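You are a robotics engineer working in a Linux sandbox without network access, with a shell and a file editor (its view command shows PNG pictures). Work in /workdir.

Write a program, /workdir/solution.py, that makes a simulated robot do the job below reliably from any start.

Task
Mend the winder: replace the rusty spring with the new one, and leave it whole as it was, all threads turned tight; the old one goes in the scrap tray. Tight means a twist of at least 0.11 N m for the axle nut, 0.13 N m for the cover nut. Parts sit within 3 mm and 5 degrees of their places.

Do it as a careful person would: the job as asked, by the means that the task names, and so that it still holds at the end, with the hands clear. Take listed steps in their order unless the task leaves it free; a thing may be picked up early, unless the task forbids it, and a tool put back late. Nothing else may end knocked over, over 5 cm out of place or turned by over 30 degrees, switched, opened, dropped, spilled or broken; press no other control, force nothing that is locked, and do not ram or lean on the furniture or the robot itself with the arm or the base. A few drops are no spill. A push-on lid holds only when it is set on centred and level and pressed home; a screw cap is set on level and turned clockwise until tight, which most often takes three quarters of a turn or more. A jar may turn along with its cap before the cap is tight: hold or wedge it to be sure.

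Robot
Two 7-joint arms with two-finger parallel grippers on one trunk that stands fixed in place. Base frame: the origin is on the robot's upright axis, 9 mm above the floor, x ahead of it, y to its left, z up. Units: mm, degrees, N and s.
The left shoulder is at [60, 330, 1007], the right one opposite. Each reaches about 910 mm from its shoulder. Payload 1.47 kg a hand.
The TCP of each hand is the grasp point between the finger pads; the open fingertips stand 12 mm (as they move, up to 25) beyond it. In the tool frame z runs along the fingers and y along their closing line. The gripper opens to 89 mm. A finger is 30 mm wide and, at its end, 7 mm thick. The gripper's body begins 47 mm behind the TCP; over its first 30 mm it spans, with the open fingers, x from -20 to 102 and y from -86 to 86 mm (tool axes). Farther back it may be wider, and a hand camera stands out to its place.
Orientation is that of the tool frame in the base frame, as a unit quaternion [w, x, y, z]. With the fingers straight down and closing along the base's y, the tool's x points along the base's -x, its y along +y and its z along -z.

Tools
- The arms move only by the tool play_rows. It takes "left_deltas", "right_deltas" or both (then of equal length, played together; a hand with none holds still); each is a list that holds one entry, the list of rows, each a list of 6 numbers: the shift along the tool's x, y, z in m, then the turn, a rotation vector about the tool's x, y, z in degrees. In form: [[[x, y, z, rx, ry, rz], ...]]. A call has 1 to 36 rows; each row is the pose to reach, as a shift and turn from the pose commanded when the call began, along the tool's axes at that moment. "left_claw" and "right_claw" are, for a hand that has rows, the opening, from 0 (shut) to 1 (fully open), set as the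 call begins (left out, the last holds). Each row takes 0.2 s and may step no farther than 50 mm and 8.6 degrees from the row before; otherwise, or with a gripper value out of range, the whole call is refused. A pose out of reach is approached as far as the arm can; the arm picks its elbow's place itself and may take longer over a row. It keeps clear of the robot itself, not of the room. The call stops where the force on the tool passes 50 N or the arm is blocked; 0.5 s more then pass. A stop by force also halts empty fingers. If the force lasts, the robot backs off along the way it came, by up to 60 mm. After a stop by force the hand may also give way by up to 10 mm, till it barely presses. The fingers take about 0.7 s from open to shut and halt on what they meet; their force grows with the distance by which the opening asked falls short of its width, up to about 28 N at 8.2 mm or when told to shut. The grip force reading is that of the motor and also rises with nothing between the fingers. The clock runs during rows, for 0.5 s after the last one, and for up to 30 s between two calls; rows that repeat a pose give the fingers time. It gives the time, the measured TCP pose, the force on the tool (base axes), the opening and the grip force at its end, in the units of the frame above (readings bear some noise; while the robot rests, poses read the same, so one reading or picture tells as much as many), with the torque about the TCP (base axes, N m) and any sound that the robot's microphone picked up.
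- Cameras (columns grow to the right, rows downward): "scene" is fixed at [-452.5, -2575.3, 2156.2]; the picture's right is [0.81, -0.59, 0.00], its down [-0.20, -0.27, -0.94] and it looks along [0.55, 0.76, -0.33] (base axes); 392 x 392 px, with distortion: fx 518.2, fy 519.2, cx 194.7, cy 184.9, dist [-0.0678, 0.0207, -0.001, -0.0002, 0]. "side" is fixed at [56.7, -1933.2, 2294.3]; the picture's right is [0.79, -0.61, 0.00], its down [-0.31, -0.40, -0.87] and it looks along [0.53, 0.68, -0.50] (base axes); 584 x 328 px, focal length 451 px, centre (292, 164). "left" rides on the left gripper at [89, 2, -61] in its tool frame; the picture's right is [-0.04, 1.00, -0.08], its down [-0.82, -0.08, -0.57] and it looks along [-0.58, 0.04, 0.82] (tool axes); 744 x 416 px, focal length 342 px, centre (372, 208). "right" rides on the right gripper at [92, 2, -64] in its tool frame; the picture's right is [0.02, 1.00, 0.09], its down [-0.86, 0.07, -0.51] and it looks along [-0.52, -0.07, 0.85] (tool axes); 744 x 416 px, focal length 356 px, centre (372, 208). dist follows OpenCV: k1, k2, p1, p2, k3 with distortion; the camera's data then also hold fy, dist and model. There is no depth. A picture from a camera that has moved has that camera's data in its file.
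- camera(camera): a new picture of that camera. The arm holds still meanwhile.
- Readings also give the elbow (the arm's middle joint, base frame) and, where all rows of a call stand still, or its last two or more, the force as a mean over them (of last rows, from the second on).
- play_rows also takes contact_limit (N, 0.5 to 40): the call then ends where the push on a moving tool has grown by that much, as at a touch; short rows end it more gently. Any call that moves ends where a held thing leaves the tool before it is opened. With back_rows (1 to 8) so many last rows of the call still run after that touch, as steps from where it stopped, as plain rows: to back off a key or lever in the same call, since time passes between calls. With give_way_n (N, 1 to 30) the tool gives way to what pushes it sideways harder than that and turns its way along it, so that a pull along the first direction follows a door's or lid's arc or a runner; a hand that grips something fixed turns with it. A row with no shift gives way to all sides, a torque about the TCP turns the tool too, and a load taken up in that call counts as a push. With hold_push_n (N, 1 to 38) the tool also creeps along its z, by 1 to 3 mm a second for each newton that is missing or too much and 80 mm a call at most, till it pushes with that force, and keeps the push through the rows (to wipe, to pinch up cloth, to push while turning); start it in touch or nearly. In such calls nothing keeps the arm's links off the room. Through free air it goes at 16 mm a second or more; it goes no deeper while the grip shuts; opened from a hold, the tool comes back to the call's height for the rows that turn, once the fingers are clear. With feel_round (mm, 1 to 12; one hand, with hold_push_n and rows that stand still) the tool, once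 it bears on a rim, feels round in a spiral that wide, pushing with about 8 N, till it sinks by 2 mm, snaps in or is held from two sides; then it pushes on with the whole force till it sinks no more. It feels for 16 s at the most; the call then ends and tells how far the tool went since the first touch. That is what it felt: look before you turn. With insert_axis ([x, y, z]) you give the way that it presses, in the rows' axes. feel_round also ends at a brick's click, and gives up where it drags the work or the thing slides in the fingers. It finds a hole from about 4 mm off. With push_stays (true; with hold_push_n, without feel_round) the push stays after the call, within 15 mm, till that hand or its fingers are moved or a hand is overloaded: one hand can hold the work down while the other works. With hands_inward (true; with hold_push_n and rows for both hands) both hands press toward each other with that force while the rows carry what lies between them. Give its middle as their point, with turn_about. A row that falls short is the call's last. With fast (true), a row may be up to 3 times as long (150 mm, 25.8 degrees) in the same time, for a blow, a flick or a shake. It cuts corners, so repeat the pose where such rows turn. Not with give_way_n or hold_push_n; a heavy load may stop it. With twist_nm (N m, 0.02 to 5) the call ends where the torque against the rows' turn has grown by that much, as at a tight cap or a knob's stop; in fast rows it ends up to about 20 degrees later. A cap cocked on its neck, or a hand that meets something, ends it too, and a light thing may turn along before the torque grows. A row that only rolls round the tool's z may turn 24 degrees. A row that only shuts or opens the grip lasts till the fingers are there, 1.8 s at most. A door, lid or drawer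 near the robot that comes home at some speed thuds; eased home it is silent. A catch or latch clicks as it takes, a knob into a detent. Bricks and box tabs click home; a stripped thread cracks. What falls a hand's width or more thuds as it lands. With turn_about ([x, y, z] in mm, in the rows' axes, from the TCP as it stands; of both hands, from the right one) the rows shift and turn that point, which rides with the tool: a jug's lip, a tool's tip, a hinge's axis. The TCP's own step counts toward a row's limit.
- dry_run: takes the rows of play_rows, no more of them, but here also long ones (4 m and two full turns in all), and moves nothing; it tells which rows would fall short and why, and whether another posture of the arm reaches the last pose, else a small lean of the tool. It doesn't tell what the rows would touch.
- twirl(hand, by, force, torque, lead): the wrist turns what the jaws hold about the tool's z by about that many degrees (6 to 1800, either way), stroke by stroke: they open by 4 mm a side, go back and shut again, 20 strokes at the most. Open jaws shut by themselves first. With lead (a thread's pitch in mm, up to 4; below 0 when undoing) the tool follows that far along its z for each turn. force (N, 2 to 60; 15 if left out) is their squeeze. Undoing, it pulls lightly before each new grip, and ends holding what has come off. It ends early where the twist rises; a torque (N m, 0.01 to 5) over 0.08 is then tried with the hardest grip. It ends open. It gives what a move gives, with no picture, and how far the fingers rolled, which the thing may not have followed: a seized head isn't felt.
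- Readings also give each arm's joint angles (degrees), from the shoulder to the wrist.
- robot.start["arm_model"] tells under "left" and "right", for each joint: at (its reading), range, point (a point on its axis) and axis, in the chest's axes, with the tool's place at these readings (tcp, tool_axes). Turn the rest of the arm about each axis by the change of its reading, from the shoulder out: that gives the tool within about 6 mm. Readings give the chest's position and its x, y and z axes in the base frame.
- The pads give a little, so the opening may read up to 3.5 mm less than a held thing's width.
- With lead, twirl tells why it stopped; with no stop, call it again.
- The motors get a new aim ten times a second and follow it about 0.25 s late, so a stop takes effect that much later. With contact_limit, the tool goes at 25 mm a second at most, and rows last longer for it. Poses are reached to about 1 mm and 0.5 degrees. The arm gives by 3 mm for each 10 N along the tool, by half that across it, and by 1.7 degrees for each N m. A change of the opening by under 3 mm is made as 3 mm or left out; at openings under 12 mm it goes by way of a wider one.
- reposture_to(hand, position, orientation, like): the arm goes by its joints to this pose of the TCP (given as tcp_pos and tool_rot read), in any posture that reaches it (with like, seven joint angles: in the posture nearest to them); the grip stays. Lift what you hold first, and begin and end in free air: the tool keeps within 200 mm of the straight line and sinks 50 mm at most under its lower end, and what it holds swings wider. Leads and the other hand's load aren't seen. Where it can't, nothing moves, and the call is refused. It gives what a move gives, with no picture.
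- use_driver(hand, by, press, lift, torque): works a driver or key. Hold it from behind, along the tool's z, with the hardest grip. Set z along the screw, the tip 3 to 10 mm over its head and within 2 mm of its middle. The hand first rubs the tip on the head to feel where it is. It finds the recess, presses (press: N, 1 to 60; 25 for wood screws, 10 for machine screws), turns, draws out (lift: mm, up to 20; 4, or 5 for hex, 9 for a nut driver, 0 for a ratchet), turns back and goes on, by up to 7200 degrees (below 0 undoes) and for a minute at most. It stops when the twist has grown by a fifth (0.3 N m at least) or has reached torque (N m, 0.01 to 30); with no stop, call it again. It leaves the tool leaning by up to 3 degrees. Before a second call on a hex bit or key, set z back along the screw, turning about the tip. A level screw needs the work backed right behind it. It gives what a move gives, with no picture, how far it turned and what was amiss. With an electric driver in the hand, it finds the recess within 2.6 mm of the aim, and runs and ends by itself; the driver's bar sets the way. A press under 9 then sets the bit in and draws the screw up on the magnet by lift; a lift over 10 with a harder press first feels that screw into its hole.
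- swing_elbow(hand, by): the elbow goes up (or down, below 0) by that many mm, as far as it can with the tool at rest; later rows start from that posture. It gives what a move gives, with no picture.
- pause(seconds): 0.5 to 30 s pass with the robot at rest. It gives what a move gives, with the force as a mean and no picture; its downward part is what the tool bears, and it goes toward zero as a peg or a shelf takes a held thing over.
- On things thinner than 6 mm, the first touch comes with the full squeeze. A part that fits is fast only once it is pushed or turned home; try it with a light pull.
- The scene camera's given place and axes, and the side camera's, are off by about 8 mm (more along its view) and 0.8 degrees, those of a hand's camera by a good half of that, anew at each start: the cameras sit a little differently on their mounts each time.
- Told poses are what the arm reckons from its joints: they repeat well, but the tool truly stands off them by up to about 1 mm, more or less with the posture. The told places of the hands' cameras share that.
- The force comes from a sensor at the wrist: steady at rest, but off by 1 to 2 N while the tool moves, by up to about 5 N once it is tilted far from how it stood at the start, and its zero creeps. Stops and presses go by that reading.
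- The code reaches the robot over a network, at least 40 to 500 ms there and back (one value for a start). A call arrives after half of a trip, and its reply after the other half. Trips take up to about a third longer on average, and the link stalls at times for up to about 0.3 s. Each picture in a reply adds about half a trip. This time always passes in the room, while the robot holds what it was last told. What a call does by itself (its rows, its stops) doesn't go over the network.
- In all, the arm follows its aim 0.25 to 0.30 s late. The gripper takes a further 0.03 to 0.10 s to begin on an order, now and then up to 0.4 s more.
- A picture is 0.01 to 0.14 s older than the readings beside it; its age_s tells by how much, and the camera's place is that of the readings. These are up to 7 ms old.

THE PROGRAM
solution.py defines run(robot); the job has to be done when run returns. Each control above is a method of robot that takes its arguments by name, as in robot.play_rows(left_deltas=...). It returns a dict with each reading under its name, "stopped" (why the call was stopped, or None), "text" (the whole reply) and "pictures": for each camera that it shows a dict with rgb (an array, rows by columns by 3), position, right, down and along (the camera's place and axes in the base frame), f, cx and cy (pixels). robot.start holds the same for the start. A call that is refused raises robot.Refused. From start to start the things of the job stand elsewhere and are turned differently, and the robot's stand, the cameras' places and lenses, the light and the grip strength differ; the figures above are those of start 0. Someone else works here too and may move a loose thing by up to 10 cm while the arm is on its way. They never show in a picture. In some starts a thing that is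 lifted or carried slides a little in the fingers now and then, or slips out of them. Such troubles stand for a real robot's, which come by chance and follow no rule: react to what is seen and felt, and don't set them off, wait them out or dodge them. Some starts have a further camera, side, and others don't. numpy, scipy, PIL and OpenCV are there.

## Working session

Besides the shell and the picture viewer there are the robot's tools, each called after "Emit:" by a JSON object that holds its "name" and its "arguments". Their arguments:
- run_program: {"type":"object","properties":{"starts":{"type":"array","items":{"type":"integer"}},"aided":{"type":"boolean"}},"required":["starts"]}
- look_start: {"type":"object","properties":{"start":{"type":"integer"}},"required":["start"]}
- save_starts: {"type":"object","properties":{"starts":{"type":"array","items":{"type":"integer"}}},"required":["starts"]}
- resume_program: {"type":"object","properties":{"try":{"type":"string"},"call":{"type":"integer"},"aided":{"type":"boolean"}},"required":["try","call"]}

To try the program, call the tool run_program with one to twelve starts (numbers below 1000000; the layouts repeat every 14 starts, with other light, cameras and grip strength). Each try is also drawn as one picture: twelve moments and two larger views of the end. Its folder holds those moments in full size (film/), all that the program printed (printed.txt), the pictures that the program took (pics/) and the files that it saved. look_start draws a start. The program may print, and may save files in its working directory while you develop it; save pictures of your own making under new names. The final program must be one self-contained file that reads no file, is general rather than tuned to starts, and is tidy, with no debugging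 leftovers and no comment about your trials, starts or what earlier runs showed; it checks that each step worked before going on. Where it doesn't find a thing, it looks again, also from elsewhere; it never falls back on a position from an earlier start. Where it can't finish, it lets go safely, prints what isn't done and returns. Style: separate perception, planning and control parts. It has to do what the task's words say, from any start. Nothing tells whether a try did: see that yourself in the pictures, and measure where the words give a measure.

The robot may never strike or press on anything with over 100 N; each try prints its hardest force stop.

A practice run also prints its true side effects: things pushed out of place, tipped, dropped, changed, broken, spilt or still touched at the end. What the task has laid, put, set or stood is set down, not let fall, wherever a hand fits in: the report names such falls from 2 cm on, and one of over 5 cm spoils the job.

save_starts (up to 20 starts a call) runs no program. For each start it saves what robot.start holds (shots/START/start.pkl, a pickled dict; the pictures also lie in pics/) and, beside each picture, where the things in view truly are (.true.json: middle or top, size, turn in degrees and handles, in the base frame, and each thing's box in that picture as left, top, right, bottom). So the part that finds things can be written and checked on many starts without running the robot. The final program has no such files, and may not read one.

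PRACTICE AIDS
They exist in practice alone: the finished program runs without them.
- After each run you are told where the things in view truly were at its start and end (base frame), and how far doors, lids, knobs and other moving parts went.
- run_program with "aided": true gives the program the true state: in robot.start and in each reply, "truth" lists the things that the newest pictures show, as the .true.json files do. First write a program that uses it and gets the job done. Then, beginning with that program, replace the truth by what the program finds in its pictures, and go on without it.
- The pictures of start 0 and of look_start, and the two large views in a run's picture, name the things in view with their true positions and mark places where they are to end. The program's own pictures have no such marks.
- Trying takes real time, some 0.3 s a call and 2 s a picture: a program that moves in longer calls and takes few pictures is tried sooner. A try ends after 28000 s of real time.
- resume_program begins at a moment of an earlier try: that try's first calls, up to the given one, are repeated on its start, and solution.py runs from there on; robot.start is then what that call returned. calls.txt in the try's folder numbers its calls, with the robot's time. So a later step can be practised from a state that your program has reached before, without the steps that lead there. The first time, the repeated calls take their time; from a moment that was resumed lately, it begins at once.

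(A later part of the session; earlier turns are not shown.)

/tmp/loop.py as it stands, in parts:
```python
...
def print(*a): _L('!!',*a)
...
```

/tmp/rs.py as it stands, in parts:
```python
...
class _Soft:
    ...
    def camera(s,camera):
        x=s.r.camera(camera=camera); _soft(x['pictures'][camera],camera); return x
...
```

View /workdir/view/a.png

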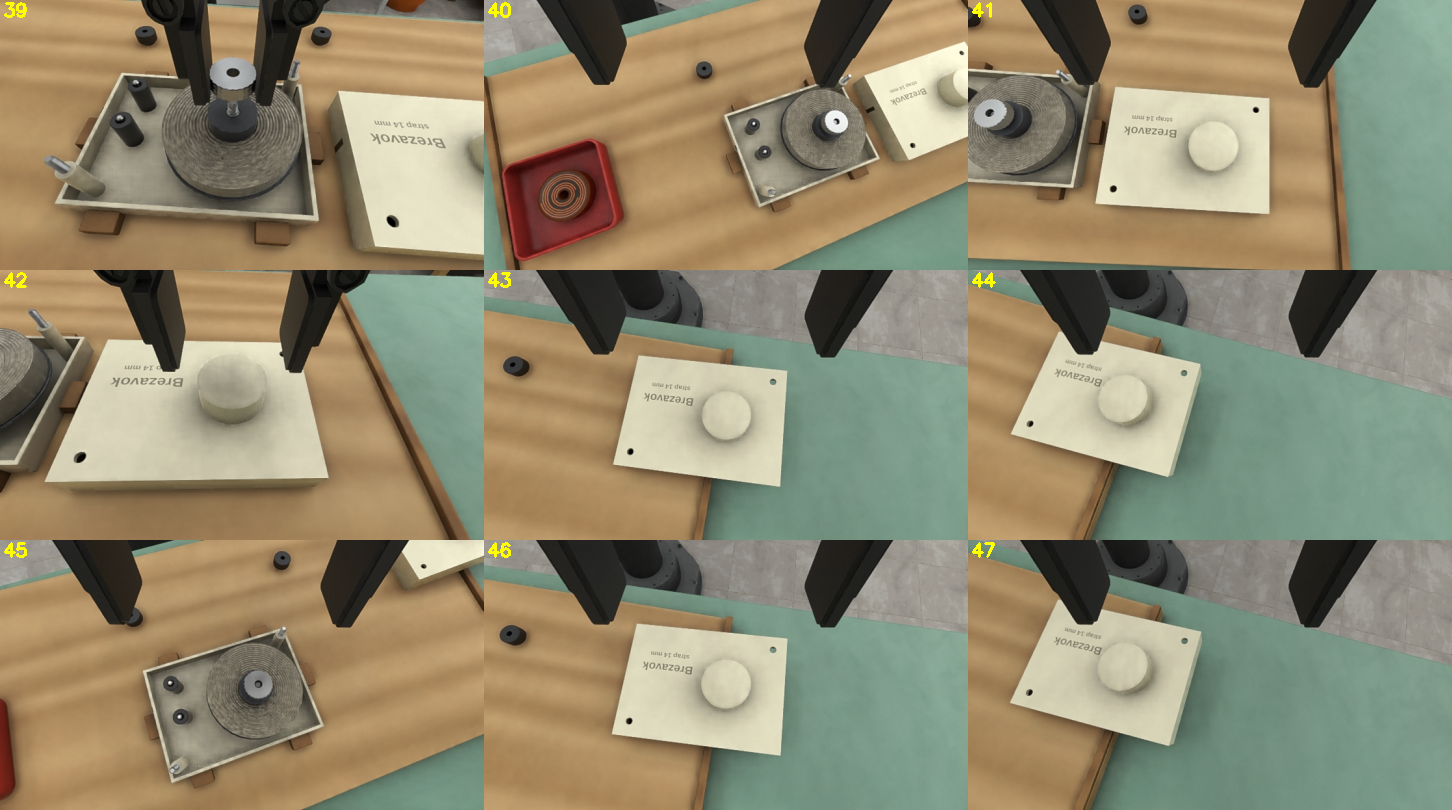

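```bash
cd /workdir && cat src/f_arm.py; cat src/a_base.py
```

```text
# ======================================================================================
# Control
# ======================================================================================

OPEN = 89.0
TORQUE_MARGINS = (0.08, 0.07, 0.06, 0.05, 0.04, 0.03, 0.02)  # sought beyond tight; less each time the pads slip
JAM_TORQUE = 0.15
WORK_POSTURE = (0.0, 15.0, 0.0, 95.0, 0.0, 68.0, 0.0)


class Mishap(Exception):
    """A step didn't work, and may be tried again."""


class Failure(Exception):
    """The job can't go on."""


class Arm:
    """One arm with its gripper and camera."""

    def __init__(self, robot, hand):
        self.robot, self.hand = robot, hand
        start = robot.start
        self.reach = Reach(np.add(start["chest position"], start["arm_model"][hand]["point"][1]))
        self.read(start)
        self.aim = self.pose
        self.lens = self.pose.inverse() @ camera_pose(start["pictures"][hand])
        self.mount = mount_from_fingers(View(start["pictures"][hand], self.pose, self.gap, np.zeros(6)))
        self.part = None  # the part in the hand,
        self.hold = None  # and its pose in the tool frame

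    def read(self, reply):
        w, x, y, z = reply[f"{self.hand}_tool_rot"]
        self.pose = Pose(reply[f"{self.hand}_tcp_pos"], Rotation.from_quat([x, y, z, w]).as_matrix())
        self.gap = reply[f"{self.hand}_finger_gap"]
        self.force = np.array(reply.get(f"{self.hand}_mean force", reply[f"{self.hand}_wrist_force"]), float)
        self.torque = np.array(reply[f"{self.hand}_torque"], float)
        self.twisted = abs(reply[f"{self.hand}_joint angles"][4]) > 95

    def look(self):
        picture = self.robot.camera(camera=self.hand)["pictures"][self.hand]
        mount = np.zeros(6) if self.mount is None else self.mount
        return View(picture, camera_pose(picture) @ self.lens.inverse(), self.gap, mount)

    def unfold(self):
        """Goes to rest in the posture that puts the camera on the far side of the hand."""
        goal = self.reach.rest()
        x, y, z, w = Rotation.from_matrix(goal.R).as_quat().tolist()
        self.read(self.robot.reposture_to(hand=self.hand, position=goal.p.tolist(), orientation=[w, x, y, z],
                                          like=list(WORK_POSTURE)))
        self.aim = self.pose

    def play(self, path, gap=None, **options):
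        """Plays a list of poses; tells whether the call was stopped."""
        steps = [self.aim.inverse() @ pose for pose in path]
        options[f"{self.hand}_deltas"] = [[np.r_[step.p / 1000, rotation_vector(step.R)].tolist() for step in steps]]
        if gap is not None:
            options[f"{self.hand}_claw"] = min(1.0, max(0.0, gap / OPEN))
        reply = self.robot.play_rows(**options)
        self.read(reply)
        self.aim = self.pose if reply["stopped"] or "hold_push_n" in options else path[-1]
        return bool(reply["stopped"])

    def move(self, *goals, gap=None):
        """Goes through free air from goal to goal, easing into and out of each leg."""
        path, start = [], self.aim
        for goal in goals:
            turn = goal.yaw - start.yaw  # the long way round if need be, as the wrist has its stop behind
            change = start.toward(goal.swung(-turn, goal.p))
            length, angle = np.linalg.norm(change[:3]), math.hypot(turn, np.linalg.norm(change[3:]))
            count = math.ceil(max(1, length / 30, math.sqrt(length / 4), angle / 10))
            for share in (1 - np.cos(np.linspace(0, math.pi, count + 1)[1:])) / 2:
                pose = start.nudged(change * share)
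                path.append(pose.swung(turn * share, pose.p))
            start = goal
        for first in range(0, len(path), 36):
            if self.play(path[first:first + 36], gap, fast=True):
                self.check_load()
                raise Mishap("a move was stopped")
        self.check_load()
        error = self.aim.toward(self.pose)
        if np.linalg.norm(error) < 3:
            self.aim = self.aim.nudged(0.35 * error)  # takes out a lasting offset, but not the scatter
            return
        self.aim = self.pose
        self.slide(goals[-1].p)
        if np.linalg.norm(goals[-1].toward(self.pose)) > 5:
            raise Mishap("a move fell short")

    def travel(self, goal, clear, gap=None):
        """Goes up, across with the TCP at least at the height clear, and down to the goal."""
        corners = [pose.at_height(clear) for pose in (self.aim, goal) if pose.p[2] < clear - 1]
        self.move(*corners, goal, gap=gap)

    def grip(self, gap):
        self.play([self.aim] * 3, gap)

    def slide(self, point, limit=3.0, gentle=0.0):
        """Goes straight to a point, the last gentle mm slowly; tells whether it met something."""
        way = point - self.aim.p
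        path, length = [], np.linalg.norm(way)
        left = length
        while left > 0.01:
            left -= min(left, 1.2) if left < gentle + 1.2 else min(5.0, left - gentle)
            path.append(self.aim.shifted(way * (1 - left / length)))
        met = any(self.play(path[first:first + 36], contact_limit=limit) for first in range(0, len(path), 36))
        self.check_load()
        return met

    def press(self, feel=0):
        """Presses the held part down lightly, and feels round so many mm for its hole."""
        spiral = {"feel_round": feel} if feel else {}
        self.play([self.aim] * 5, hold_push_n=5 if feel else 7, insert_axis=(-UP @ self.aim.R).tolist(), **spiral)
        self.check_load()

    def stand_off(self, gap):
        """Opens wide and rises a little to find the arm's aim again, which a press leaves some mm off."""
        self.grip(gap)
        self.play([self.aim.raised(5)] * 3)
        self.aim = self.pose

    def shake(self, by):
        """Goes so far to each side in turn, and back."""
        sides = [self.aim.shifted(rotation(UP * bearing) @ (by, 0, 0)) for bearing in (90, 270, 0, 180)]
        self.play([pose for pose in [*sides, self.aim, self.aim] for _ in range(2)])
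        self.check_load()

    def drag(self, way):
        """Goes a level way while pressing down lightly."""
        path = [self.aim] * 5 + [self.aim.shifted(way * share) for share in np.linspace(0, 1, 10)]
        self.play(path, hold_push_n=5, insert_axis=(-UP @ self.aim.R).tolist())

    def swing(self, axis, angle, rise=0.0, gap=None, pace=25.0, **options):
        """Turns about the vertical through a point, after setting the fingers if a gap is given."""
        count = max(1, math.ceil(abs(angle) / pace))
        shares = np.arange(0 if gap is not None else 1, count + 1) / count
        path = [self.aim.swung(angle * share, axis).raised(rise * share) for share in shares]
        return self.play(path, gap, fast=pace > 8.5, **options)

    def relieve(self, free_force, tolerance=1.2):
        """Gives way sideways till the gripped thing no longer pushes on the hand."""
        for _ in range(4):
            push = (self.force - free_force) * (1, 1, 0)
            if np.linalg.norm(push) < tolerance:
                break
            self.play([self.aim.shifted(np.clip(0.18 * push, -1.5, 1.5))] * 3)

    def twist(self, axis):
        """The torque on the tool about the vertical through a point."""
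        return self.torque[2] + np.cross(self.pose.p - axis, self.force)[2] / 1000

    def holds(self, kind):
        return abs(self.gap - kind.width) < 3.5

    def check_load(self):
        if self.part is not None and not self.holds(self.part.kind):
            part, self.part = self.part, None
            part.pose = self.pose @ self.hold
            raise Mishap(f"the {part.kind.name} slipped out")


"""Mend the winder: swap its rusty spring for the new one and scrap the old one.

The arm nearer to the winder takes it apart and builds it up again; the other arm
fetches and delivers what lies beyond the first one's reach. Units: mm, degrees, N, N m.
"""
import contextlib
import copy
import itertools
import math
from dataclasses import dataclass, replace

import cv2
import numpy as np
from scipy.spatial.transform import Rotation

# ======================================================================================
# Geometry
# ======================================================================================

UP = np.array([0.0, 0.0, 1.0])


def rotation(vector):
    """The matrix of a rotation vector in degrees."""
    return cv2.Rodrigues(np.radians(np.asarray(vector, float)))[0]


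def rotation_vector(matrix):
    return Rotation.from_matrix(matrix).as_rotvec(degrees=True)


def tipping(axis):
    """The shortest rotation that takes the vertical to an axis."""
    return Rotation.from_quat([*np.cross(UP, axis), 1 + axis[2] + 1e-9]).as_matrix()


def heading(vector):
    return math.degrees(math.atan2(vector[1], vector[0]))


def wrapped(angle, period=360.0):
    return (angle + period / 2) % period - period / 2


def apart(a, b):
    """The level distance between points."""
    return np.linalg.norm(np.asarray(a)[..., :2] - np.asarray(b)[..., :2], axis=-1)


def beside(point, a, b):
    """The level distance of a point from the straight way between two others."""
    way = (b - a) * (1, 1, 0)
    return apart(point, a + way * np.clip((point - a) @ way / max(way @ way, 1e-6), 0, 1))


class Pose:
    """A frame, given by its origin p and its axes R."""

    def __init__(self, p=(0, 0, 0), R=None):
        self.p = np.array(p, float)
        self.R = np.eye(3) if R is None else R

    @staticmethod
    def level(p, yaw):
        return Pose(p, rotation(UP * yaw))

    def __matmul__(self, other):
        """Takes a pose or points out of this frame."""
        if isinstance(other, Pose):
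            return Pose(self @ other.p, self.R @ other.R)
        return np.asarray(other, float) @ self.R.T + self.p

    def inverse(self):
        return Pose(-self.p @ self.R, self.R.T)

    def shifted(self, by):
        return Pose(self.p + by, self.R)

    def raised(self, by):
        return self.shifted(UP * by)

    def at_height(self, z):
        return self.raised(z - self.p[2])

    def nudged(self, by):
        """Shifted by by[:3] and turned about its origin by by[3:]."""
        return Pose(self.p + by[:3], rotation(by[3:]) @ self.R)

    def toward(self, other):
        """The nudge that leads to another pose."""
        return np.r_[other.p - self.p, rotation_vector(other.R @ self.R.T)]

    def swung(self, angle, about):
        """Turned about the vertical through a point."""
        turn = rotation(UP * angle)
        return Pose(about + turn @ (self.p - about), turn @ self.R)

    @property
    def axis(self):
        return self.R[:, 2]

    @property
    def yaw(self):
        return heading(self.R[:, 0])

    @property
    def lean(self):
        """The angle between the frame's z and the vertical."""
        return math.degrees(math.acos(min(1.0, abs(self.R[2, 2]))))
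```

```bash
cd /workdir && cat > dev/peek.py <<'E'
import numpy as np
def run(robot):
    s=robot.start
    print('stopped',s.get('stopped'))
    print([l for l in s['text'].split('\n') if not l.startswith(('right_','chest'))][:14])
    for cam in ('left','scene'):
        r=robot.camera(camera=cam)
        for t in r['truth']:
            if t['name'] in ('winder cover','winder housing','winder work board'): print(cam,t['name'],t['centre'],t['yaw'],t['tilt'])
E
cp dev/peek.py solution.py
```

```text
(no output)
```

Emit:
{"name": "resume_program", "arguments": {"try": "071_start8004", "call": 327, "aided": true}}

```text
start 8004: the program ran to its end; ended at 625 s after 2 calls; force stops 0; side effects: winder cover is still touched; picture: runs/072_start8004/film.png
truly, at the start (base frame, mm): new spring middle [792.0, -5.0, 742.0], turned -175.0 degrees; winder cover middle [728.0, 117.0, 773.0], turned -95.0 degrees; cover nut middle [692.0, 183.0, 781.0], turned 130.0 degrees; cover nut middle [764.0, 52.0, 782.0], turned 47.0 degrees; winder scrap top [678.0, -137.0, 740.0], turned -5.0 degrees; winder work board middle [688.0, 121.0, 733.0], turned -95.0 degrees; winder housing middle [728.0, 117.0, 761.0], turned -95.0 degrees
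truly, at the end (base frame, mm): new spring middle [713.0, 39.0, 746.0], turned 178.0 degrees; strap reel middle [713.0, 39.0, 765.0], turned -97.0 degrees; guide roller middle [676.0, -29.0, 752.0], turned -85.0 degrees; guide roller middle [708.0, -32.0, 752.0], turned -103.0 degrees; winder cover middle [728.0, 124.0, 811.0], turned -94.0 degrees; axle nut middle [713.0, 39.0, 785.0], turned 12.0 degrees; cover nut middle [585.0, -44.0, 742.0], turned -77.0 degrees; rusty spring middle [655.0, -235.0, 746.0], turned -95.0 degrees; winder scrap top [656.0, -235.0, 740.0], turned -6.0 degrees; winder housing middle [711.0, 17.0, 761.0], turned -96.0 degrees; winder work board middle [671.0, 22.0, 733.0], turned -96.0 degrees; scrap tray middle [656.0, -235.0, 748.0], turned -6.0 degrees; shutter winder leaflet middle [1023.0, -35.0, 853.0], turned -114.0 degrees
stopped None
['t: 624.4', 'left_tcp_pos: [729.6, 144.8, 841.5]', 'left_tool_rot: [-0.01, 0.999, -0.044, 0.003]', 'left_wrist_force: [1.3, 6.6, -1.1]', 'left_torque: [0.32, -0.07, 0.0]', 'left_finger_gap: 42.0', 'left_grip_force: 27.9', 'left_joint angles: [15.3, 55.0, 1.0, 55.0, -2.1, 70.0, 11.7]', 'left_elbow: [320.1, 258.0, 1132.0]', "left joints allow a turn about the tool's z of: [200.0, -180.0]"]
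left winder cover [728.0, 124.0, 811.0] -94.0 3
left winder housing [711.0, 17.0, 761.0] -96.0 0
left winder work board [671.0, 22.0, 733.0] -96.0 0
scene winder cover [728.0, 124.0, 811.0] -94.0 3
scene winder housing [711.0, 17.0, 761.0] -96.0 0
scene winder work board [671.0, 22.0, 733.0] -96.0 0
```

Emit:
{"name": "resume_program", "arguments": {"try": "071_start8004", "call": 326, "aided": true}}

```text
start 8004: the program ran to its end; ended at 622 s after 2 calls; force stops 0; side effects: winder cover is still touched; picture: runs/073_start8004/film.png
truly, at the start (base frame, mm): new spring middle [792.0, -5.0, 742.0], turned -175.0 degrees; winder cover middle [728.0, 117.0, 773.0], turned -95.0 degrees; cover nut middle [692.0, 183.0, 781.0], turned 130.0 degrees; cover nut middle [764.0, 52.0, 782.0], turned 47.0 degrees; winder scrap top [678.0, -137.0, 740.0], turned -5.0 degrees; winder work board middle [688.0, 121.0, 733.0], turned -95.0 degrees; winder housing middle [728.0, 117.0, 761.0], turned -95.0 degrees
truly, at the end (base frame, mm): new spring middle [729.0, 140.0, 746.0], turned 179.0 degrees; strap reel middle [730.0, 140.0, 765.0], turned -96.0 degrees; winder cover middle [755.0, 291.0, 767.0], turned -95.0 degrees; cover nut middle [603.0, 52.0, 742.0], turned -76.0 degrees; rusty spring middle [677.0, -137.0, 746.0], turned -93.0 degrees; winder scrap top [678.0, -137.0, 740.0], turned -5.0 degrees; winder housing middle [728.0, 118.0, 761.0], turned -95.0 degrees; winder work board middle [688.0, 121.0, 733.0], turned -95.0 degrees; scrap tray middle [678.0, -137.0, 748.0], turned -5.0 degrees; shutter winder leaflet middle [1023.0, -35.0, 853.0], turned -114.0 degrees
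stopped None
['t: 621.5', 'left_tcp_pos: [756.1, 312.7, 795.0]', 'left_tool_rot: [-0.001, 0.999, -0.045, 0.002]', 'left_wrist_force: [0.1, 0.2, -0.7]', 'left_torque: [-0.02, 0.01, -0.01]', 'left_finger_gap: 42.0', 'left_grip_force: 27.9', 'left_joint angles: [1.2, 58.1, 0.5, 57.1, -0.6, 64.6, -3.5]', 'left_elbow: [337.1, 324.0, 1117.0]', "left joints allow a turn about the tool's z of: [180.0, -190.0]"]
left winder cover [755.0, 291.0, 768.0] -95.0 0
left winder housing [728.0, 118.0, 761.0] -95.0 0
left winder work board [688.0, 121.0, 733.0] -95.0 0
scene winder cover [755.0, 291.0, 767.0] -95.0 0
scene winder housing [728.0, 118.0, 761.0] -95.0 0
scene winder work board [688.0, 121.0, 733.0] -95.0 0
```

```bash
cd /workdir && cat src/b_shapes.py
```

```text
# ======================================================================================
# Shapes of the things
# ======================================================================================
# An outline lists points on a thing's edges, one to a row: place (3), tangent (3),
# outward direction (3), shade (1 where the thing is lighter than what lies beyond the
# edge, -1 darker, 0 either) and foot (1 where the edge shows only from its own side).


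def outline_rows(points, tangents, outward, shade, foot):
    ones = np.ones((len(points), 1))
    return np.hstack([points, tangents * ones, outward * ones, shade * ones, foot * ones])


def line(a, b, outward, shade=0, spacing=4.0):
    a, b = np.array(a, float), np.array(b, float)
    length = np.linalg.norm(b - a)
    points = np.linspace(a, b, max(4, round(length / spacing)))
    return outline_rows(points, (b - a) / length, np.array(outward, float), shade, 0)


def ring(radius, z, shade=0, foot=0, centre=(0, 0)):
    angles = np.linspace(0, 2 * math.pi, round(14 + 2 * radius), endpoint=False)
    outward = np.stack([np.cos(angles), np.sin(angles), 0 * angles], axis=1)
    return outline_rows(outward * radius + [*centre, z], np.cross(UP, outward), outward, shade, foot)


def rectangle(a, b, z, shade=0, x=0.0, corner=3.0):
    return np.vstack([edge for s in (1, -1) for edge in (
        line((x + s * a, corner - b, z), (x + s * a, b - corner, z), (s, 0, 0), shade),
        line((x + corner - a, s * b, z), (x + a - corner, s * b, z), (0, s, 0), shade))])


def drum(radius, foot, top, bore):
    return np.vstack([ring(radius, top), ring(radius, foot, foot=1), ring(bore, top, -1)])


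def fingertip(gap):
    """How far the fingertips stand beyond the TCP at this opening."""
    return math.sqrt(55.0 ** 2 - (gap / 2 - 8.9) ** 2) - 29.55


def finger_boxes(gap, margin=0.0):
    """Boxes round the fingers and their knuckles in the tool frame, each as its three ranges."""
    tip, pad = fingertip(gap), gap / 2 - margin
    sizes = [(16.2 + margin, pad + 8 + 2 * margin, tip - 45, tip + margin), (19, pad + 32, tip - 75, tip - 36)]
    return [((-x, x), sorted((s * pad, s * y)), (z0, z1)) for x, y, z0, z1 in sizes for s in (1, -1)]


def finger_outline(gap):
    """The edges of the fingers as the hand's camera sees them, in the tool frame."""
    tip, edges = fingertip(gap) - 0.6, []
    for s in (1, -1):
        pad, back = s * gap / 2, s * (gap / 2 + 6.72)
        edges += [
            line((-14.3, pad, tip - 34), (-14.3, pad, tip - 4), (-1, 0, 0), -1, 2),
            line((-12, pad, tip - 0.5), (12, pad, tip - 0.5), (0, 0, 1), -1, 2),
            line((16.2, pad + 2 * s, tip - 1.75), (16.2, back - 1.2 * s, tip - 1.75), (0, 0, 1), -1, 0.6),
            line((16.2, back, tip - 16), (16.2, back, tip - 4.5), (0, s, 0), -1, 1.5)]
    return np.vstack(edges)


@dataclass(frozen=True)
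class Thread:
    pitch: float
    turns: float
    tight: float  # the least twist that counts as tight

    @property
    def length(self):
        return self.pitch * self.turns

    def lead(self, angle):
        return self.pitch * angle / 360


@dataclass(frozen=True, eq=False)
class Kind:
    """A kind of part. Its frame lies in its foot, on the axis by which it is gripped."""
    name: str
    outline: np.ndarray
    height: float
    width: float  # where the fingers take it
    tips: float  # the height of the fingertips in that grip
    entry: float  # the height over its seat at which its pin goes in
    face: tuple  # inner radius, outer radius and height of the face that marks it
    tint: tuple  # the least and the most tint of that face
    thread: Thread = None
    drums: tuple = ()  # the collar and the knob of a nut, which may come to lie on its side
    on_head: bool = False

    @property
    def radius(self):
        return apart(self.outline, (0, 0)).max()

    @property
    def looks(self):
        """Its outline with an empty bore and, where it can be so, with the bright tip of its pin in there."""
        if self is COVER or self.on_head:
            return [self.outline]
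        bore = self.outline[:, 9] < 0
        tip = ring(0.6 * apart(self.outline[bore], (0, 0)).max(), self.entry, 1)
        return [self.outline, np.vstack([self.outline[~bore], tip])]

    def solid(self, pose, margin=1.5):
        """Points that span the part, with a margin."""
        rim = self.outline[:, :3] + margin * self.outline[:, 6:9]
        return pose @ np.vstack([rim + UP * margin, rim * [1, 1, 0] - UP * margin])

    def knurled_outline(self, eye):
        """The rims and grooves of a nut, about its middle, that show from the point eye."""
        (collar, foot, neck), (knob, _, top) = np.subtract(self.drums, (0, self.height / 2, self.height / 2))
        sight, bore = eye / np.linalg.norm(eye), self.face[0]
        head, shoulder, base = ring(knob, top - 0.4), ring(knob, neck + 0.4), ring(collar, foot)
        whole, halved = [], [head, shoulder, base]
        if sight[2] < -0.15:
            whole, halved = [shoulder, base, ring(bore, foot)[::3]], [head]
        elif sight[2] > 0.15:
            past_knob = apart(base[:, :3] + sight * (neck - foot) / sight[2], (0, 0)) > knob
            whole, halved = [head, ring(bore, top)[::3]], [shoulder, base[past_knob]]
        grooves = np.vstack([ring(knob, z) for z in np.linspace(neck + 2, top - 2, 3)])
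        grooves[:, 3:6] = UP
        return np.vstack([*whole, *[rim[rim[:, 6:9] @ sight > 0.15] for rim in halved],
                          grooves[grooves[:, 6:9] @ sight > 0.65]])

    def stood_on_head(self):
        (collar, _, neck), (knob, _, top), bore = *self.drums, self.face[0]
        outline = np.vstack([ring(bore, top, -1), ring(collar, top), ring(knob, top - neck), ring(knob, 0, foot=1)])
        return replace(self, outline=outline, face=(bore, knob, top - neck), drums=(), on_head=True)


# The winder's frame lies on the board under the axle, with x along the housing.
MIDDLE = 22.0
STUDS = ((-40.0, -41.0), (84.0, 41.0))
ROLLERS = ((72.0, -31.0), (72.0, 1.0))
WINDER_HEIGHT = 59.0
HOUSING_RIM = np.vstack([rectangle(74.8, 53.8, 15.7, 1, MIDDLE, 5), rectangle(72.1, 51.1, 15.7, -1, MIDDLE, 5)])
POSTS = [((0, 0), 4, 50), *[(stud, 5, 47) for stud in STUDS], *[(roller, 7, 29) for roller in ROLLERS]]
CHOCKS = [*[((x, y), (10, 5.5)) for x in (-28, 72) for y in (-60.5, 60.5)],
          *[((x, 0), (5.5, 12)) for x in (-59.5, 103.5)]]
HOUSING_BULK = np.vstack(
    [HOUSING_RIM[:, :3] - UP * depth for depth in (0, 7)]
    + [rectangle(*size, 10, corner=0)[:, :3] + (*centre, 0) for centre, size in CHOCKS]
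    + [ring(radius, z, centre=centre)[:, :3] for centre, radius, top in POSTS for z in np.linspace(10, top, 4)])
COVER_RIM = rectangle(75, 54, 23, 1, MIDDLE)
COVER_TOP = np.vstack([COVER_RIM, ring(21, 41.5), ring(21, 23, foot=1)])

COVER = Kind("cover", np.vstack([COVER_TOP] + [ring(3.15, 23, -1, centre=stud) for stud in STUDS]),
             height=43, width=42, tips=26, entry=11, face=(21, 21, 41.5), tint=((-0.32, 0.11, -0.1), (0.0, 0.6, 1.0)))
COVER_NUT = Kind("cover nut", drum(9.65, 3.5, 12, 2.65), height=12, width=19.5, tips=2, entry=8,
                 face=(2.65, 9.65, 12), tint=((-0.6, 0.0, -3.0), (0.1, 0.9, -0.6)), thread=Thread(0.8, 5.4, 0.13),
                 drums=((6.9, 0, 3.5), (9.65, 3.5, 12)))
AXLE_NUT = Kind("axle nut", drum(11.5, 3, 11, 3.05), height=11, width=23, tips=2, entry=8,
                face=(3.05, 11.5, 11), tint=((-0.4, 0.15, -1.2), (-0.04, 0.9, 1.0)), thread=Thread(1.0, 6.0, 0.11),
                drums=((8.2, 0, 3), (11.5, 3, 11)))
REEL = Kind("reel", np.vstack([drum(15.2, 15, 26, 4.3), ring(44, 15), ring(46, 0, foot=1)]),
            height=26, width=30, tips=18.5, entry=34,
            face=(15.2, 44, 15), tint=((-0.3, 0.08, -1.3), (0.0, 0.5, 0.1)))
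NEW_SPRING = Kind("new spring", drum(25.6, 0, 11.8, 4.25), height=12, width=51, tips=2, entry=46,
                  face=(4.25, 25.6, 11.8), tint=((-0.4, 0.2, -0.9), (-0.1, 0.9, 0.5)))
RUSTY_SPRING = Kind("rusty spring", NEW_SPRING.outline, height=12, width=51, tips=2, entry=46,
                    face=NEW_SPRING.face, tint=((-0.06, -0.5, -1.8), (0.55, 0.35, -0.3)))

OVERTURNED = {nut: nut.stood_on_head() for nut in (COVER_NUT, AXLE_NUT)}
OVERTURNED.update({overturned: nut for nut, overturned in OVERTURNED.items()})
REEL_WEIGHT = 1.0
TOPPLED = 42.0  # the lean beyond which a nut lies on its side

TRAY = np.vstack([ring(9, z, centre=(x, y))[:, :3] for x in (-38.5, 38.5) for y in (-38.5, 38.5) for z in (0, 23)])
TRAY_RIM = np.vstack([rectangle(46, 46, z) for z in (8, 16, 24)])[:, :3]
TRAY_REDNESS = 0.4
TRAY_FLOOR = 4.0
BOARD_THICKNESS = 15.0


def closed_outline(eye):
    """The edges of the cover on its housing from the point eye; a wall seen at a glance shows only by its foot."""
    outline = COVER_TOP.copy()
    rim = outline[:len(COVER_RIM)]
    sight = eye - rim[:, :3]
    slant = (sight * rim[:, 6:9]).sum(1) / np.linalg.norm(sight, axis=1)
    rim[(slant > 0) & (slant < 0.14), 2] = -16
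    return outline
```

```bash
cd /workdir && cat src/d_find.py
```

```text
MOUNT_SPREAD = (3, 3, 5, 0.3, 0.3, 0.3)


def mount_from_fingers(view):
    """How far the camera sits off its told place, by the look of the open fingers."""
    outline = finger_outline(view.gap)
    for start in sorted(itertools.product((0, -5, 5), (0, -5, 5), (0, -8, 8)), key=np.linalg.norm):
        start = np.array([*start, 0, 0, 0], float)
        x, support, visible = fit_edges(lambda by: [(view.remounted(start + by), outline, view.tool)],
                                        MOUNT_SPREAD, (20, 12, 8, 5, 3, 2))
        if support > 0.85 and visible > 0.5:
            return start + x
    return None


def mount_from_cover(views, mount, cover):
    """Refines the camera's place and the cover's together, over views from several sides."""
    masked = [view.without_fingers() for view in views]

    def scene(by):
        fingers = [(view.remounted(mount + by[:6]), finger_outline(view.gap), view.tool) for view in views]
        return fingers + [(view.remounted(mount + by[:6]), COVER_TOP, cover.nudged(by[6:])) for view in masked]

    x, support, _ = fit_edges(scene, (1, 1, 1, 0.3, 0.3, 0.3, 3, 3, 3, 0, 0, 2), (5, 3, 2, 2))
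    return mount + x[:6], Sighting(cover.nudged(x[6:]), support, 1.0)


def tints(colours):
    """Redness, blueness and lightness, as logarithms."""
    red, green, blue = np.moveaxis(2 * np.log(np.maximum(colours, 20)), -1, 0)
    return np.stack([red - green, blue - green, green], axis=-1)


def board_tint(view):
    """The tint of the wooden board in this view: that of its most orange large part."""
    seen = tints(view.image[::4, ::4]).reshape(-1, 3)
    warm = seen[(seen[:, 0] > 0) & (seen[:, 0] < 0.5) & (seen[:, 1] < -0.1) & (seen[:, 2] > 9.6)]
    if len(warm) < 100:
        return np.median(seen, axis=0)
    depth = warm[:, 0] - warm[:, 1]
    return np.median(warm[depth > np.percentile(depth, 90) - 0.2], axis=0)


class TopView:
    """A view redrawn as from straight above, true to scale at the height of its centre.

    Its tints are taken against the board's, which undoes the camera's colour cast.
    """

    def __init__(self, view, centre, span, cell):
        steps = np.arange(-round(span / cell), round(span / cell) + 1) * cell
        x, y = np.meshgrid(steps, steps)
        self.points = np.stack([x, y, 0 * x], axis=-1) + centre
        self.cell = cell
        pixels = view.project(self.points)
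        self.seen = view.shows(pixels)
        self.colours = view.colours(pixels)
        self.tints = tints(self.colours) - board_tint(view)

    def boxes(self, mask, least_area):
        """The middle, length, width and heading of the box round each patch of a mask."""
        mask = cv2.morphologyEx((mask & self.seen).astype(np.uint8), cv2.MORPH_OPEN, np.ones((3, 3), np.uint8))
        for contour in cv2.findContours(mask, cv2.RETR_EXTERNAL, cv2.CHAIN_APPROX_SIMPLE)[0]:
            if cv2.contourArea(contour) * self.cell ** 2 > least_area:
                (x, y), (a, b), angle = cv2.minAreaRect(contour)
                middle = self.points[0, 0] + np.array([x, y, 0]) * self.cell
                yield middle, max(a, b) * self.cell, min(a, b) * self.cell, angle + (0 if a > b else 90)


def best_of(sightings, support, visible, near=None):
    """The pose of the best sighting that is good enough, or None; one that is near a given point counts for more."""

    def merit(one):
        return one.support - (0 if near is None else min(0.25, 0.05 * apart(one.pose.p, near)))

    good = [one for one in sightings if one.support > support and one.visible > visible]
    return max(good, key=merit).pose if good else None


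def spot_cover(view):
    """The pose of the cover, wherever it lies in the view; its size gives its height."""
    depth = 250.0
    top = TopView(view, view.on_level(view.centre, view.camera.p[2] - depth), 420, 1.5)
    red, blue, light = np.moveaxis(top.tints, -1, 0)
    sightings = []
    for least_light in (0.15, 0.0):
        for middle, length, width, yaw in top.boxes((red > -0.32) & (blue > 0.11) & (light > least_light), 2500):
            if 1.15 < length / width < 1.65:
                middle = view.camera.p + (middle - view.camera.p) * 258 / (length + width)
                for turn in (0, 180):
                    guess = Pose.level(middle, yaw + turn) @ Pose((-MIDDLE, 0, -23))
                    sightings.append(fit_pose([view], COVER_TOP, guess, (8, 8, 15, 0, 0, 4), (14, 9, 6, 4, 2.5, 2)))
    return best_of(sightings, 0.7, 0.7)


def tray_mask(view):
    return (tints(view.image)[..., 0] - board_tint(view)[0] > TRAY_REDNESS) & (view.clear > 0)


def shows_tray(view, pose):
    """Whether the tray, of which little may be seen, stands at this pose."""
    view = view.without_fingers()
    sighting = fit_silhouette(view, tray_mask(view), TRAY, pose)
    return sighting.support > 0.8 and apart(sighting.pose.p, pose.p) < 8


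def spot_tray(view, level):
    """The pose of the red tray, which stands on the board, at the height level, or beside it."""
    view = view.without_fingers()
    red = tray_mask(view)
    top = TopView(view, view.on_level(view.centre, level + 20), 380, 1.5)
    boxes = [box for box in top.boxes(top.tints[..., 0] > TRAY_REDNESS, 2500) if box[1] < 150]
    for z, visible in ((level, 0.3), (level - BOARD_THICKNESS, 0.8)):
        pose = best_of([fit_silhouette(view, red, TRAY, Pose.level((*middle[:2], z), yaw + turn))
                        for middle, _, _, yaw in boxes for turn in (0, -30, 30)], 0.9, visible)
        if pose is not None:
            return pose
    return None


def round_marks(view, kind, near, span, others=(), slack=0.0):
    """Where the round face of a part that stands within span of near seems to be, as (score, point).

    others are the middles of the faces of other parts, which are passed over. slack is
    the share by which the face may look larger, smaller or oval.
    """
    inner, outer, height = kind.face
    cell = 0.6 if span < 80 else 1.0
    top = TopView(view, near + UP * height, span + outer + 2, cell)
    cos, sin = np.moveaxis(grain(top.colours, 30 * cell ** 2), -1, 0) * top.seen

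    steps = np.arange(-round(1.2 * outer / cell), round(1.2 * outer / cell) + 1) * cell
    x, y = np.meshgrid(steps, steps)
    radius, angle = np.hypot(x, y), np.arctan2(y, x)
    rims = sum(np.exp(-((radius - edge) / (0.7 + slack * edge)) ** 2) / math.sqrt(edge) for edge in (inner, outer))
    rims /= rims.sum()
    roundness = cv2.filter2D(cos, -1, rims * np.cos(2 * angle)) + cv2.filter2D(sin, -1, rims * np.sin(2 * angle))
    face = (radius > min(inner + 1, outer / 2)) & (radius < outer - 1)
    share = cv2.filter2D(top.seen.astype(np.float32), -1, face / face.sum())
    tint = cv2.filter2D(top.tints * top.seen[..., None], -1, face / face.sum()) / (share[..., None] + 1e-3)
    roundness *= ((tint > kind.tint[0]) & (tint < kind.tint[1])).all(2) & (apart(top.points, near) <= span)
    for other in others:
        roundness *= apart(top.points, view.on_level(view.project(other), near[2] + height)) > min(outer, 15)

    marks = []
    while len(marks) < 5 and roundness.max() > 0.2 - 2 * slack:
        marks.append((roundness.max(), top.points[np.unravel_index(roundness.argmax(), roundness.shape)]))
        roundness *= apart(top.points, marks[-1][1]) > 2.5 + 5 * slack * outer
    return marks


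def spot(view, kind, near, span, others=()):
    """The pose of a part that stands upright at about the height of near and within span of it, or None."""
    view = view.without_fingers()
    if kind is COVER:
        pose = spot_cover(view)
        return pose if pose is not None and np.linalg.norm(pose.p - near) <= span else None
    spread = (2, 2, 0 if kind.thread else 4, 0, 0, 0)  # a nut is too small for its size to tell its height
    sightings = []
    for (roundness, point), outline in itertools.product(round_marks(view, kind, near, span, others), kind.looks):
        sightings.append(fit_pose([view], outline, Pose(point - UP * kind.face[2]), spread, (4, 3, 2, 2)))
        sightings[-1].support += min(0.1, roundness - 0.45)
    return best_of(sightings, 0.65, 0.6)


def measure(view, kind, guess):
    """The exact pose of a part whose height is known and whose place is nearly, or None."""
    view = view.without_fingers()
    if kind is COVER or guess.lean > 1:
        tip = 3 if guess.lean > 1 else 0
        spread = (3, 3, 1, tip, tip, 2 if kind is COVER else 0)
        return best_of([fit_pose([view], kind.outline, guess, spread, (9, 6, 4, 2.5, 2))], 0.55, 0.4)
    pose = spot(view, kind, guess.p, 10)
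    if pose is None:
        return None
    face = UP * kind.face[2]
    start = Pose(view.on_level(view.project(pose.p + face), guess.p[2] + face[2]) - face)
    return fit_pose([view], kind.outline, start, (1, 1, 0, 0, 0, 0), (3, 2, 2)).pose


def is_overturned(view, kind, guess):
    """Whether a close view shows a nut the other way up than its kind says."""
    view = view.without_fingers()

    def support(side):
        starts = [Pose(point - guess.axis * side.face[2], guess.R) for _, point in round_marks(view, side, guess.p, 10)]
        fits = [fit_pose([view], side.outline, start, (2, 2, 2, 3, 3, 0)) for start in [guess, *starts]]
        return max(fit.support for fit in fits) + 0.12 * side.on_head  # the collar's edge is faint

    return kind in OVERTURNED and support(OVERTURNED[kind]) > max(0.65, support(kind))


def triangulate(views, marks, level):
    """The places over the bench at which the rays of two views through their marks meet, the best first."""
    places = []
    for pair in sorted(itertools.product(*marks), key=lambda pair: -pair[0][0] - pair[1][0]):
        rays = [point - view.camera.p for view, (_, point) in zip(views, pair)]
        across = [np.eye(3) - np.outer(ray, ray) / (ray @ ray) for ray in rays]
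        place = np.linalg.lstsq(sum(across), sum(a @ view.camera.p for a, view in zip(across, views)), rcond=None)[0]
        miss = np.linalg.norm(across[0] @ (place - views[0].camera.p))
        if miss < 2 and -20 < place[2] - level < 95 and all(np.linalg.norm(place - other) > 5 for other in places):
            places.append(place)
    return places


def scan_toppled(views, kind, middle, span, step, bearings, leans):
    """The best match of a nut that lies with its middle within span of a point and its axis one of these ways."""
    steps = np.arange(-span, span + step / 2, step)
    places = middle + np.vstack(np.stack(np.meshgrid(steps, steps, steps[abs(steps) <= 16][::2]), axis=-1))
    matches = [GrainMatch(view, places) for view in views]
    count = np.sum([match.seen for match in matches], axis=0, dtype=np.float32)
    weights = (count >= 3) / (count + 0.6)
    best = Sighting(Pose(middle), 0.0, 0.0)
    for bearing, lean in itertools.product(bearings if weights.any() else (), leans):
        pose = Pose(middle, rotation(UP * bearing) @ rotation((0, lean, 0)))
        scores = weights * sum(match.scores(kind.knurled_outline(pose.inverse() @ match.view.camera.p), pose)
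                               for match in matches)
        if scores.max() > best.support:
            best = Sighting(Pose(places.reshape(-1, 3)[scores.argmax()], pose.R), scores.max(), 1.0)
    return best


def search_toppled(views, kind, near, others):
    """The pose of a nut that three or more views show on its side somewhere round near, or None.

    A bright nut mirrors what is round it, so its grooves tell more than its outline.
    """
    block = np.vstack([ring(13, 2), ring(13, -10)])[:, :3]
    views = [view.without_fingers().without(*[other + block for other in others]) for view in views]
    rough = max((scan_toppled(views, kind, near + shift, 30, 1, range(0, 360, 20), (60, 90, 120))
                 for shift in itertools.product((-60, 0, 60), (-60, 0, 60), (8, 39))), key=lambda one: one.support)
    bearings = [heading(rough.pose.axis) + flip + turn for flip in (0, 180) for turn in range(-12, 13, 6)]
    pose = best_of([scan_toppled(views, kind, rough.pose.p, 6, 0.5, bearings, range(54, 127, 12))], 0.27, 0)
    return pose and pose @ Pose(-UP * kind.height / 2)


def search(views, kind, near, others, least_support):
    """The pose of a part that two views show somewhere round near, at any height and maybe askew, or None."""
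    views = [view.without_fingers() for view in views]
    marks = [[mark for z in (0, 20, 42) for mark in round_marks(view, kind, near.p + UP * z, 190, others, 0.05)]
             for view in views]
    faces = triangulate(views, marks, near.p[2])

    def fits(outline, tilts, tip):
        spread = (3, 3, 6, tip, tip, 10 if kind is COVER else 0)
        reaches = (4, 3, 2, 2) if kind.thread else (12, 8, 6, 4, 2.5, 2)
        guesses = [Pose(face, rotation(tilt) @ rotation(UP * (near.yaw + turn)))
                   for face in faces[:4] for tilt in tilts for turn in turns]
        about_face = outline - kind.face[2] * np.eye(11)[2]
        return [fit_pose(views, about_face, guess, spread, reaches) for guess in guesses]

    turns = (0, -15, 15, -30, 30) if kind is COVER else (0,)
    tilts = [rotation(UP * bearing) @ (tilt, 0, 0) for tilt in (14, 34) for bearing in range(tilt, 360, 60)]
    upright = [sighting for outline in kind.looks for sighting in fits(outline, [np.zeros(3)], 0)]
    askew = [] if best_of(upright, 0.88, 0.6) else fits(kind.outline, tilts, 12)
    for sighting in askew:
        sighting.support -= 0.05
    pose = best_of(upright + [one for one in askew if one.pose.lean < 50], least_support, 0.6)
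    if pose is not None:
        return pose @ Pose(-UP * kind.face[2])
    return spot_cover(views[-1]) if kind is COVER else None


def search_all_ways(views, kind, near, others):
    """Looks for a part either way up and on its side, in the first view and those that follow it.

    Yields, look by look, the part's kind as it would lie and its pose or None.
    """
    kinds = [kind, OVERTURNED[kind]] if kind in OVERTURNED else [kind]
    for other, each in itertools.product(views[1:3], kinds):
        yield each, search([other, views[0]], each, near, others, max(0.62, 0.85 - 0.05 * len(views)))
    for each in kinds:
        if each.drums and len(views) >= 3:
            yield each, search_toppled(views[:4], each, near.p, others)


def measure_rise(view, kind, seat):
    """How high over its seat a part stands on its pin, or None. The view has to be a slanting one."""
    view = view.without_fingers()
    pose = best_of([fit_pose([view], kind.outline, seat.raised(z), (0.15, 0.15, 3, 0, 0, 0), (3, 2, 2))
                    for z in (0, 3, 6, 10)], 0.5, 0.5)
    return None if pose is None else pose.p[2] - seat.p[2]


def measure_held(view, kind, expected):
    """The pose of the part between the fingers. It counts as having slid only where the view plainly says so."""
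    view = view.without_fingers()
    spread = (1.5, 1.5, 1.5, 2, 2, 2) if kind is COVER else (1, 1, 0.5, 0, 0, 0)

    def fit(slide, tip, turn):
        closing = view.tool.R[:, 1]
        guess = expected.nudged(np.r_[np.cross(UP, closing) * slide, closing * tip + UP * turn])
        return fit_pose([view], kind.outline, guess, spread, (5, 3, 2, 2))

    turns = range(-15, 16, 3) if kind is COVER else (0,)
    return (best_of([fit(0, 0, 0)], 0.75 if kind is COVER else 0.5, 0.3)
            or best_of([fit(*by) for by in itertools.product((0, -3, 3, -6, 6), (0, -8, 8), turns)], 0.6, 0.3)
            or expected)


def measure_winder(view, winder, closed):
    """The winder's pose by its cover or by the rim of its open housing, or None."""
    view = view.without_fingers()
    lift = 16 if closed else 0
    guess = winder.raised(lift)
    outline = closed_outline(guess.inverse() @ view.camera.p) if closed else HOUSING_RIM

    def fit(x, y):
        return fit_pose([view], outline, guess.shifted((x, y, 0)), (2, 2, 0.3, 0, 0, 1.5))

    shifts = itertools.product(range(-16, 17, 4), repeat=2)
    pose = best_of([fit(0, 0)], 0.75, 0.06) or best_of([fit(*shift) for shift in shifts], 0.55, 0.06, near=guess.p)
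    return pose and pose.raised(-lift)


class BoardMap:
    """Where the board round the winder was bare when it was last seen, and where it ever was."""
    CELL, SPAN = 3.0, 420

    def __init__(self, view, centre):
        self.centre = centre
        self.points = TopView(view, centre, self.SPAN, self.CELL).points
        self.bare = np.zeros(self.points.shape[:2], bool)
        self.wood = self.bare.copy()
        self.update(view)

    def update(self, view):
        top = TopView(view.without_fingers(3), self.centre, self.SPAN, self.CELL)
        red, blue, light = np.moveaxis(top.tints, -1, 0)
        wood = ((abs(red) < 0.1) & (abs(blue) < 0.13) & (light > -0.45)).astype(np.uint8)
        steep = top.seen & (apart(self.points, view.camera.p) < 1.2 * (view.camera.p[2] - self.centre[2]))
        self.bare[steep] = cv2.medianBlur(wood, 3)[steep] > 0
        self.wood |= self.bare

    def bare_round(self, point, distance):
        """Points on the bare board, right up to its edge, within a distance of a point."""
        bare = cv2.dilate(self.bare.astype(np.uint8), np.ones((3, 3), np.uint8)) > 0
        return self.points[bare & (apart(self.points, point) < distance)]

    def under(self, *solids):
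        """The cells under convex solids."""
        covered = np.zeros(self.bare.shape, np.uint8)
        for solid in solids:
            cells = np.round((solid - self.points[0, 0])[:, :2] / self.CELL).astype(np.int32)
            cv2.fillConvexPoly(covered, cv2.convexHull(cells), 1)
        return covered > 0
```

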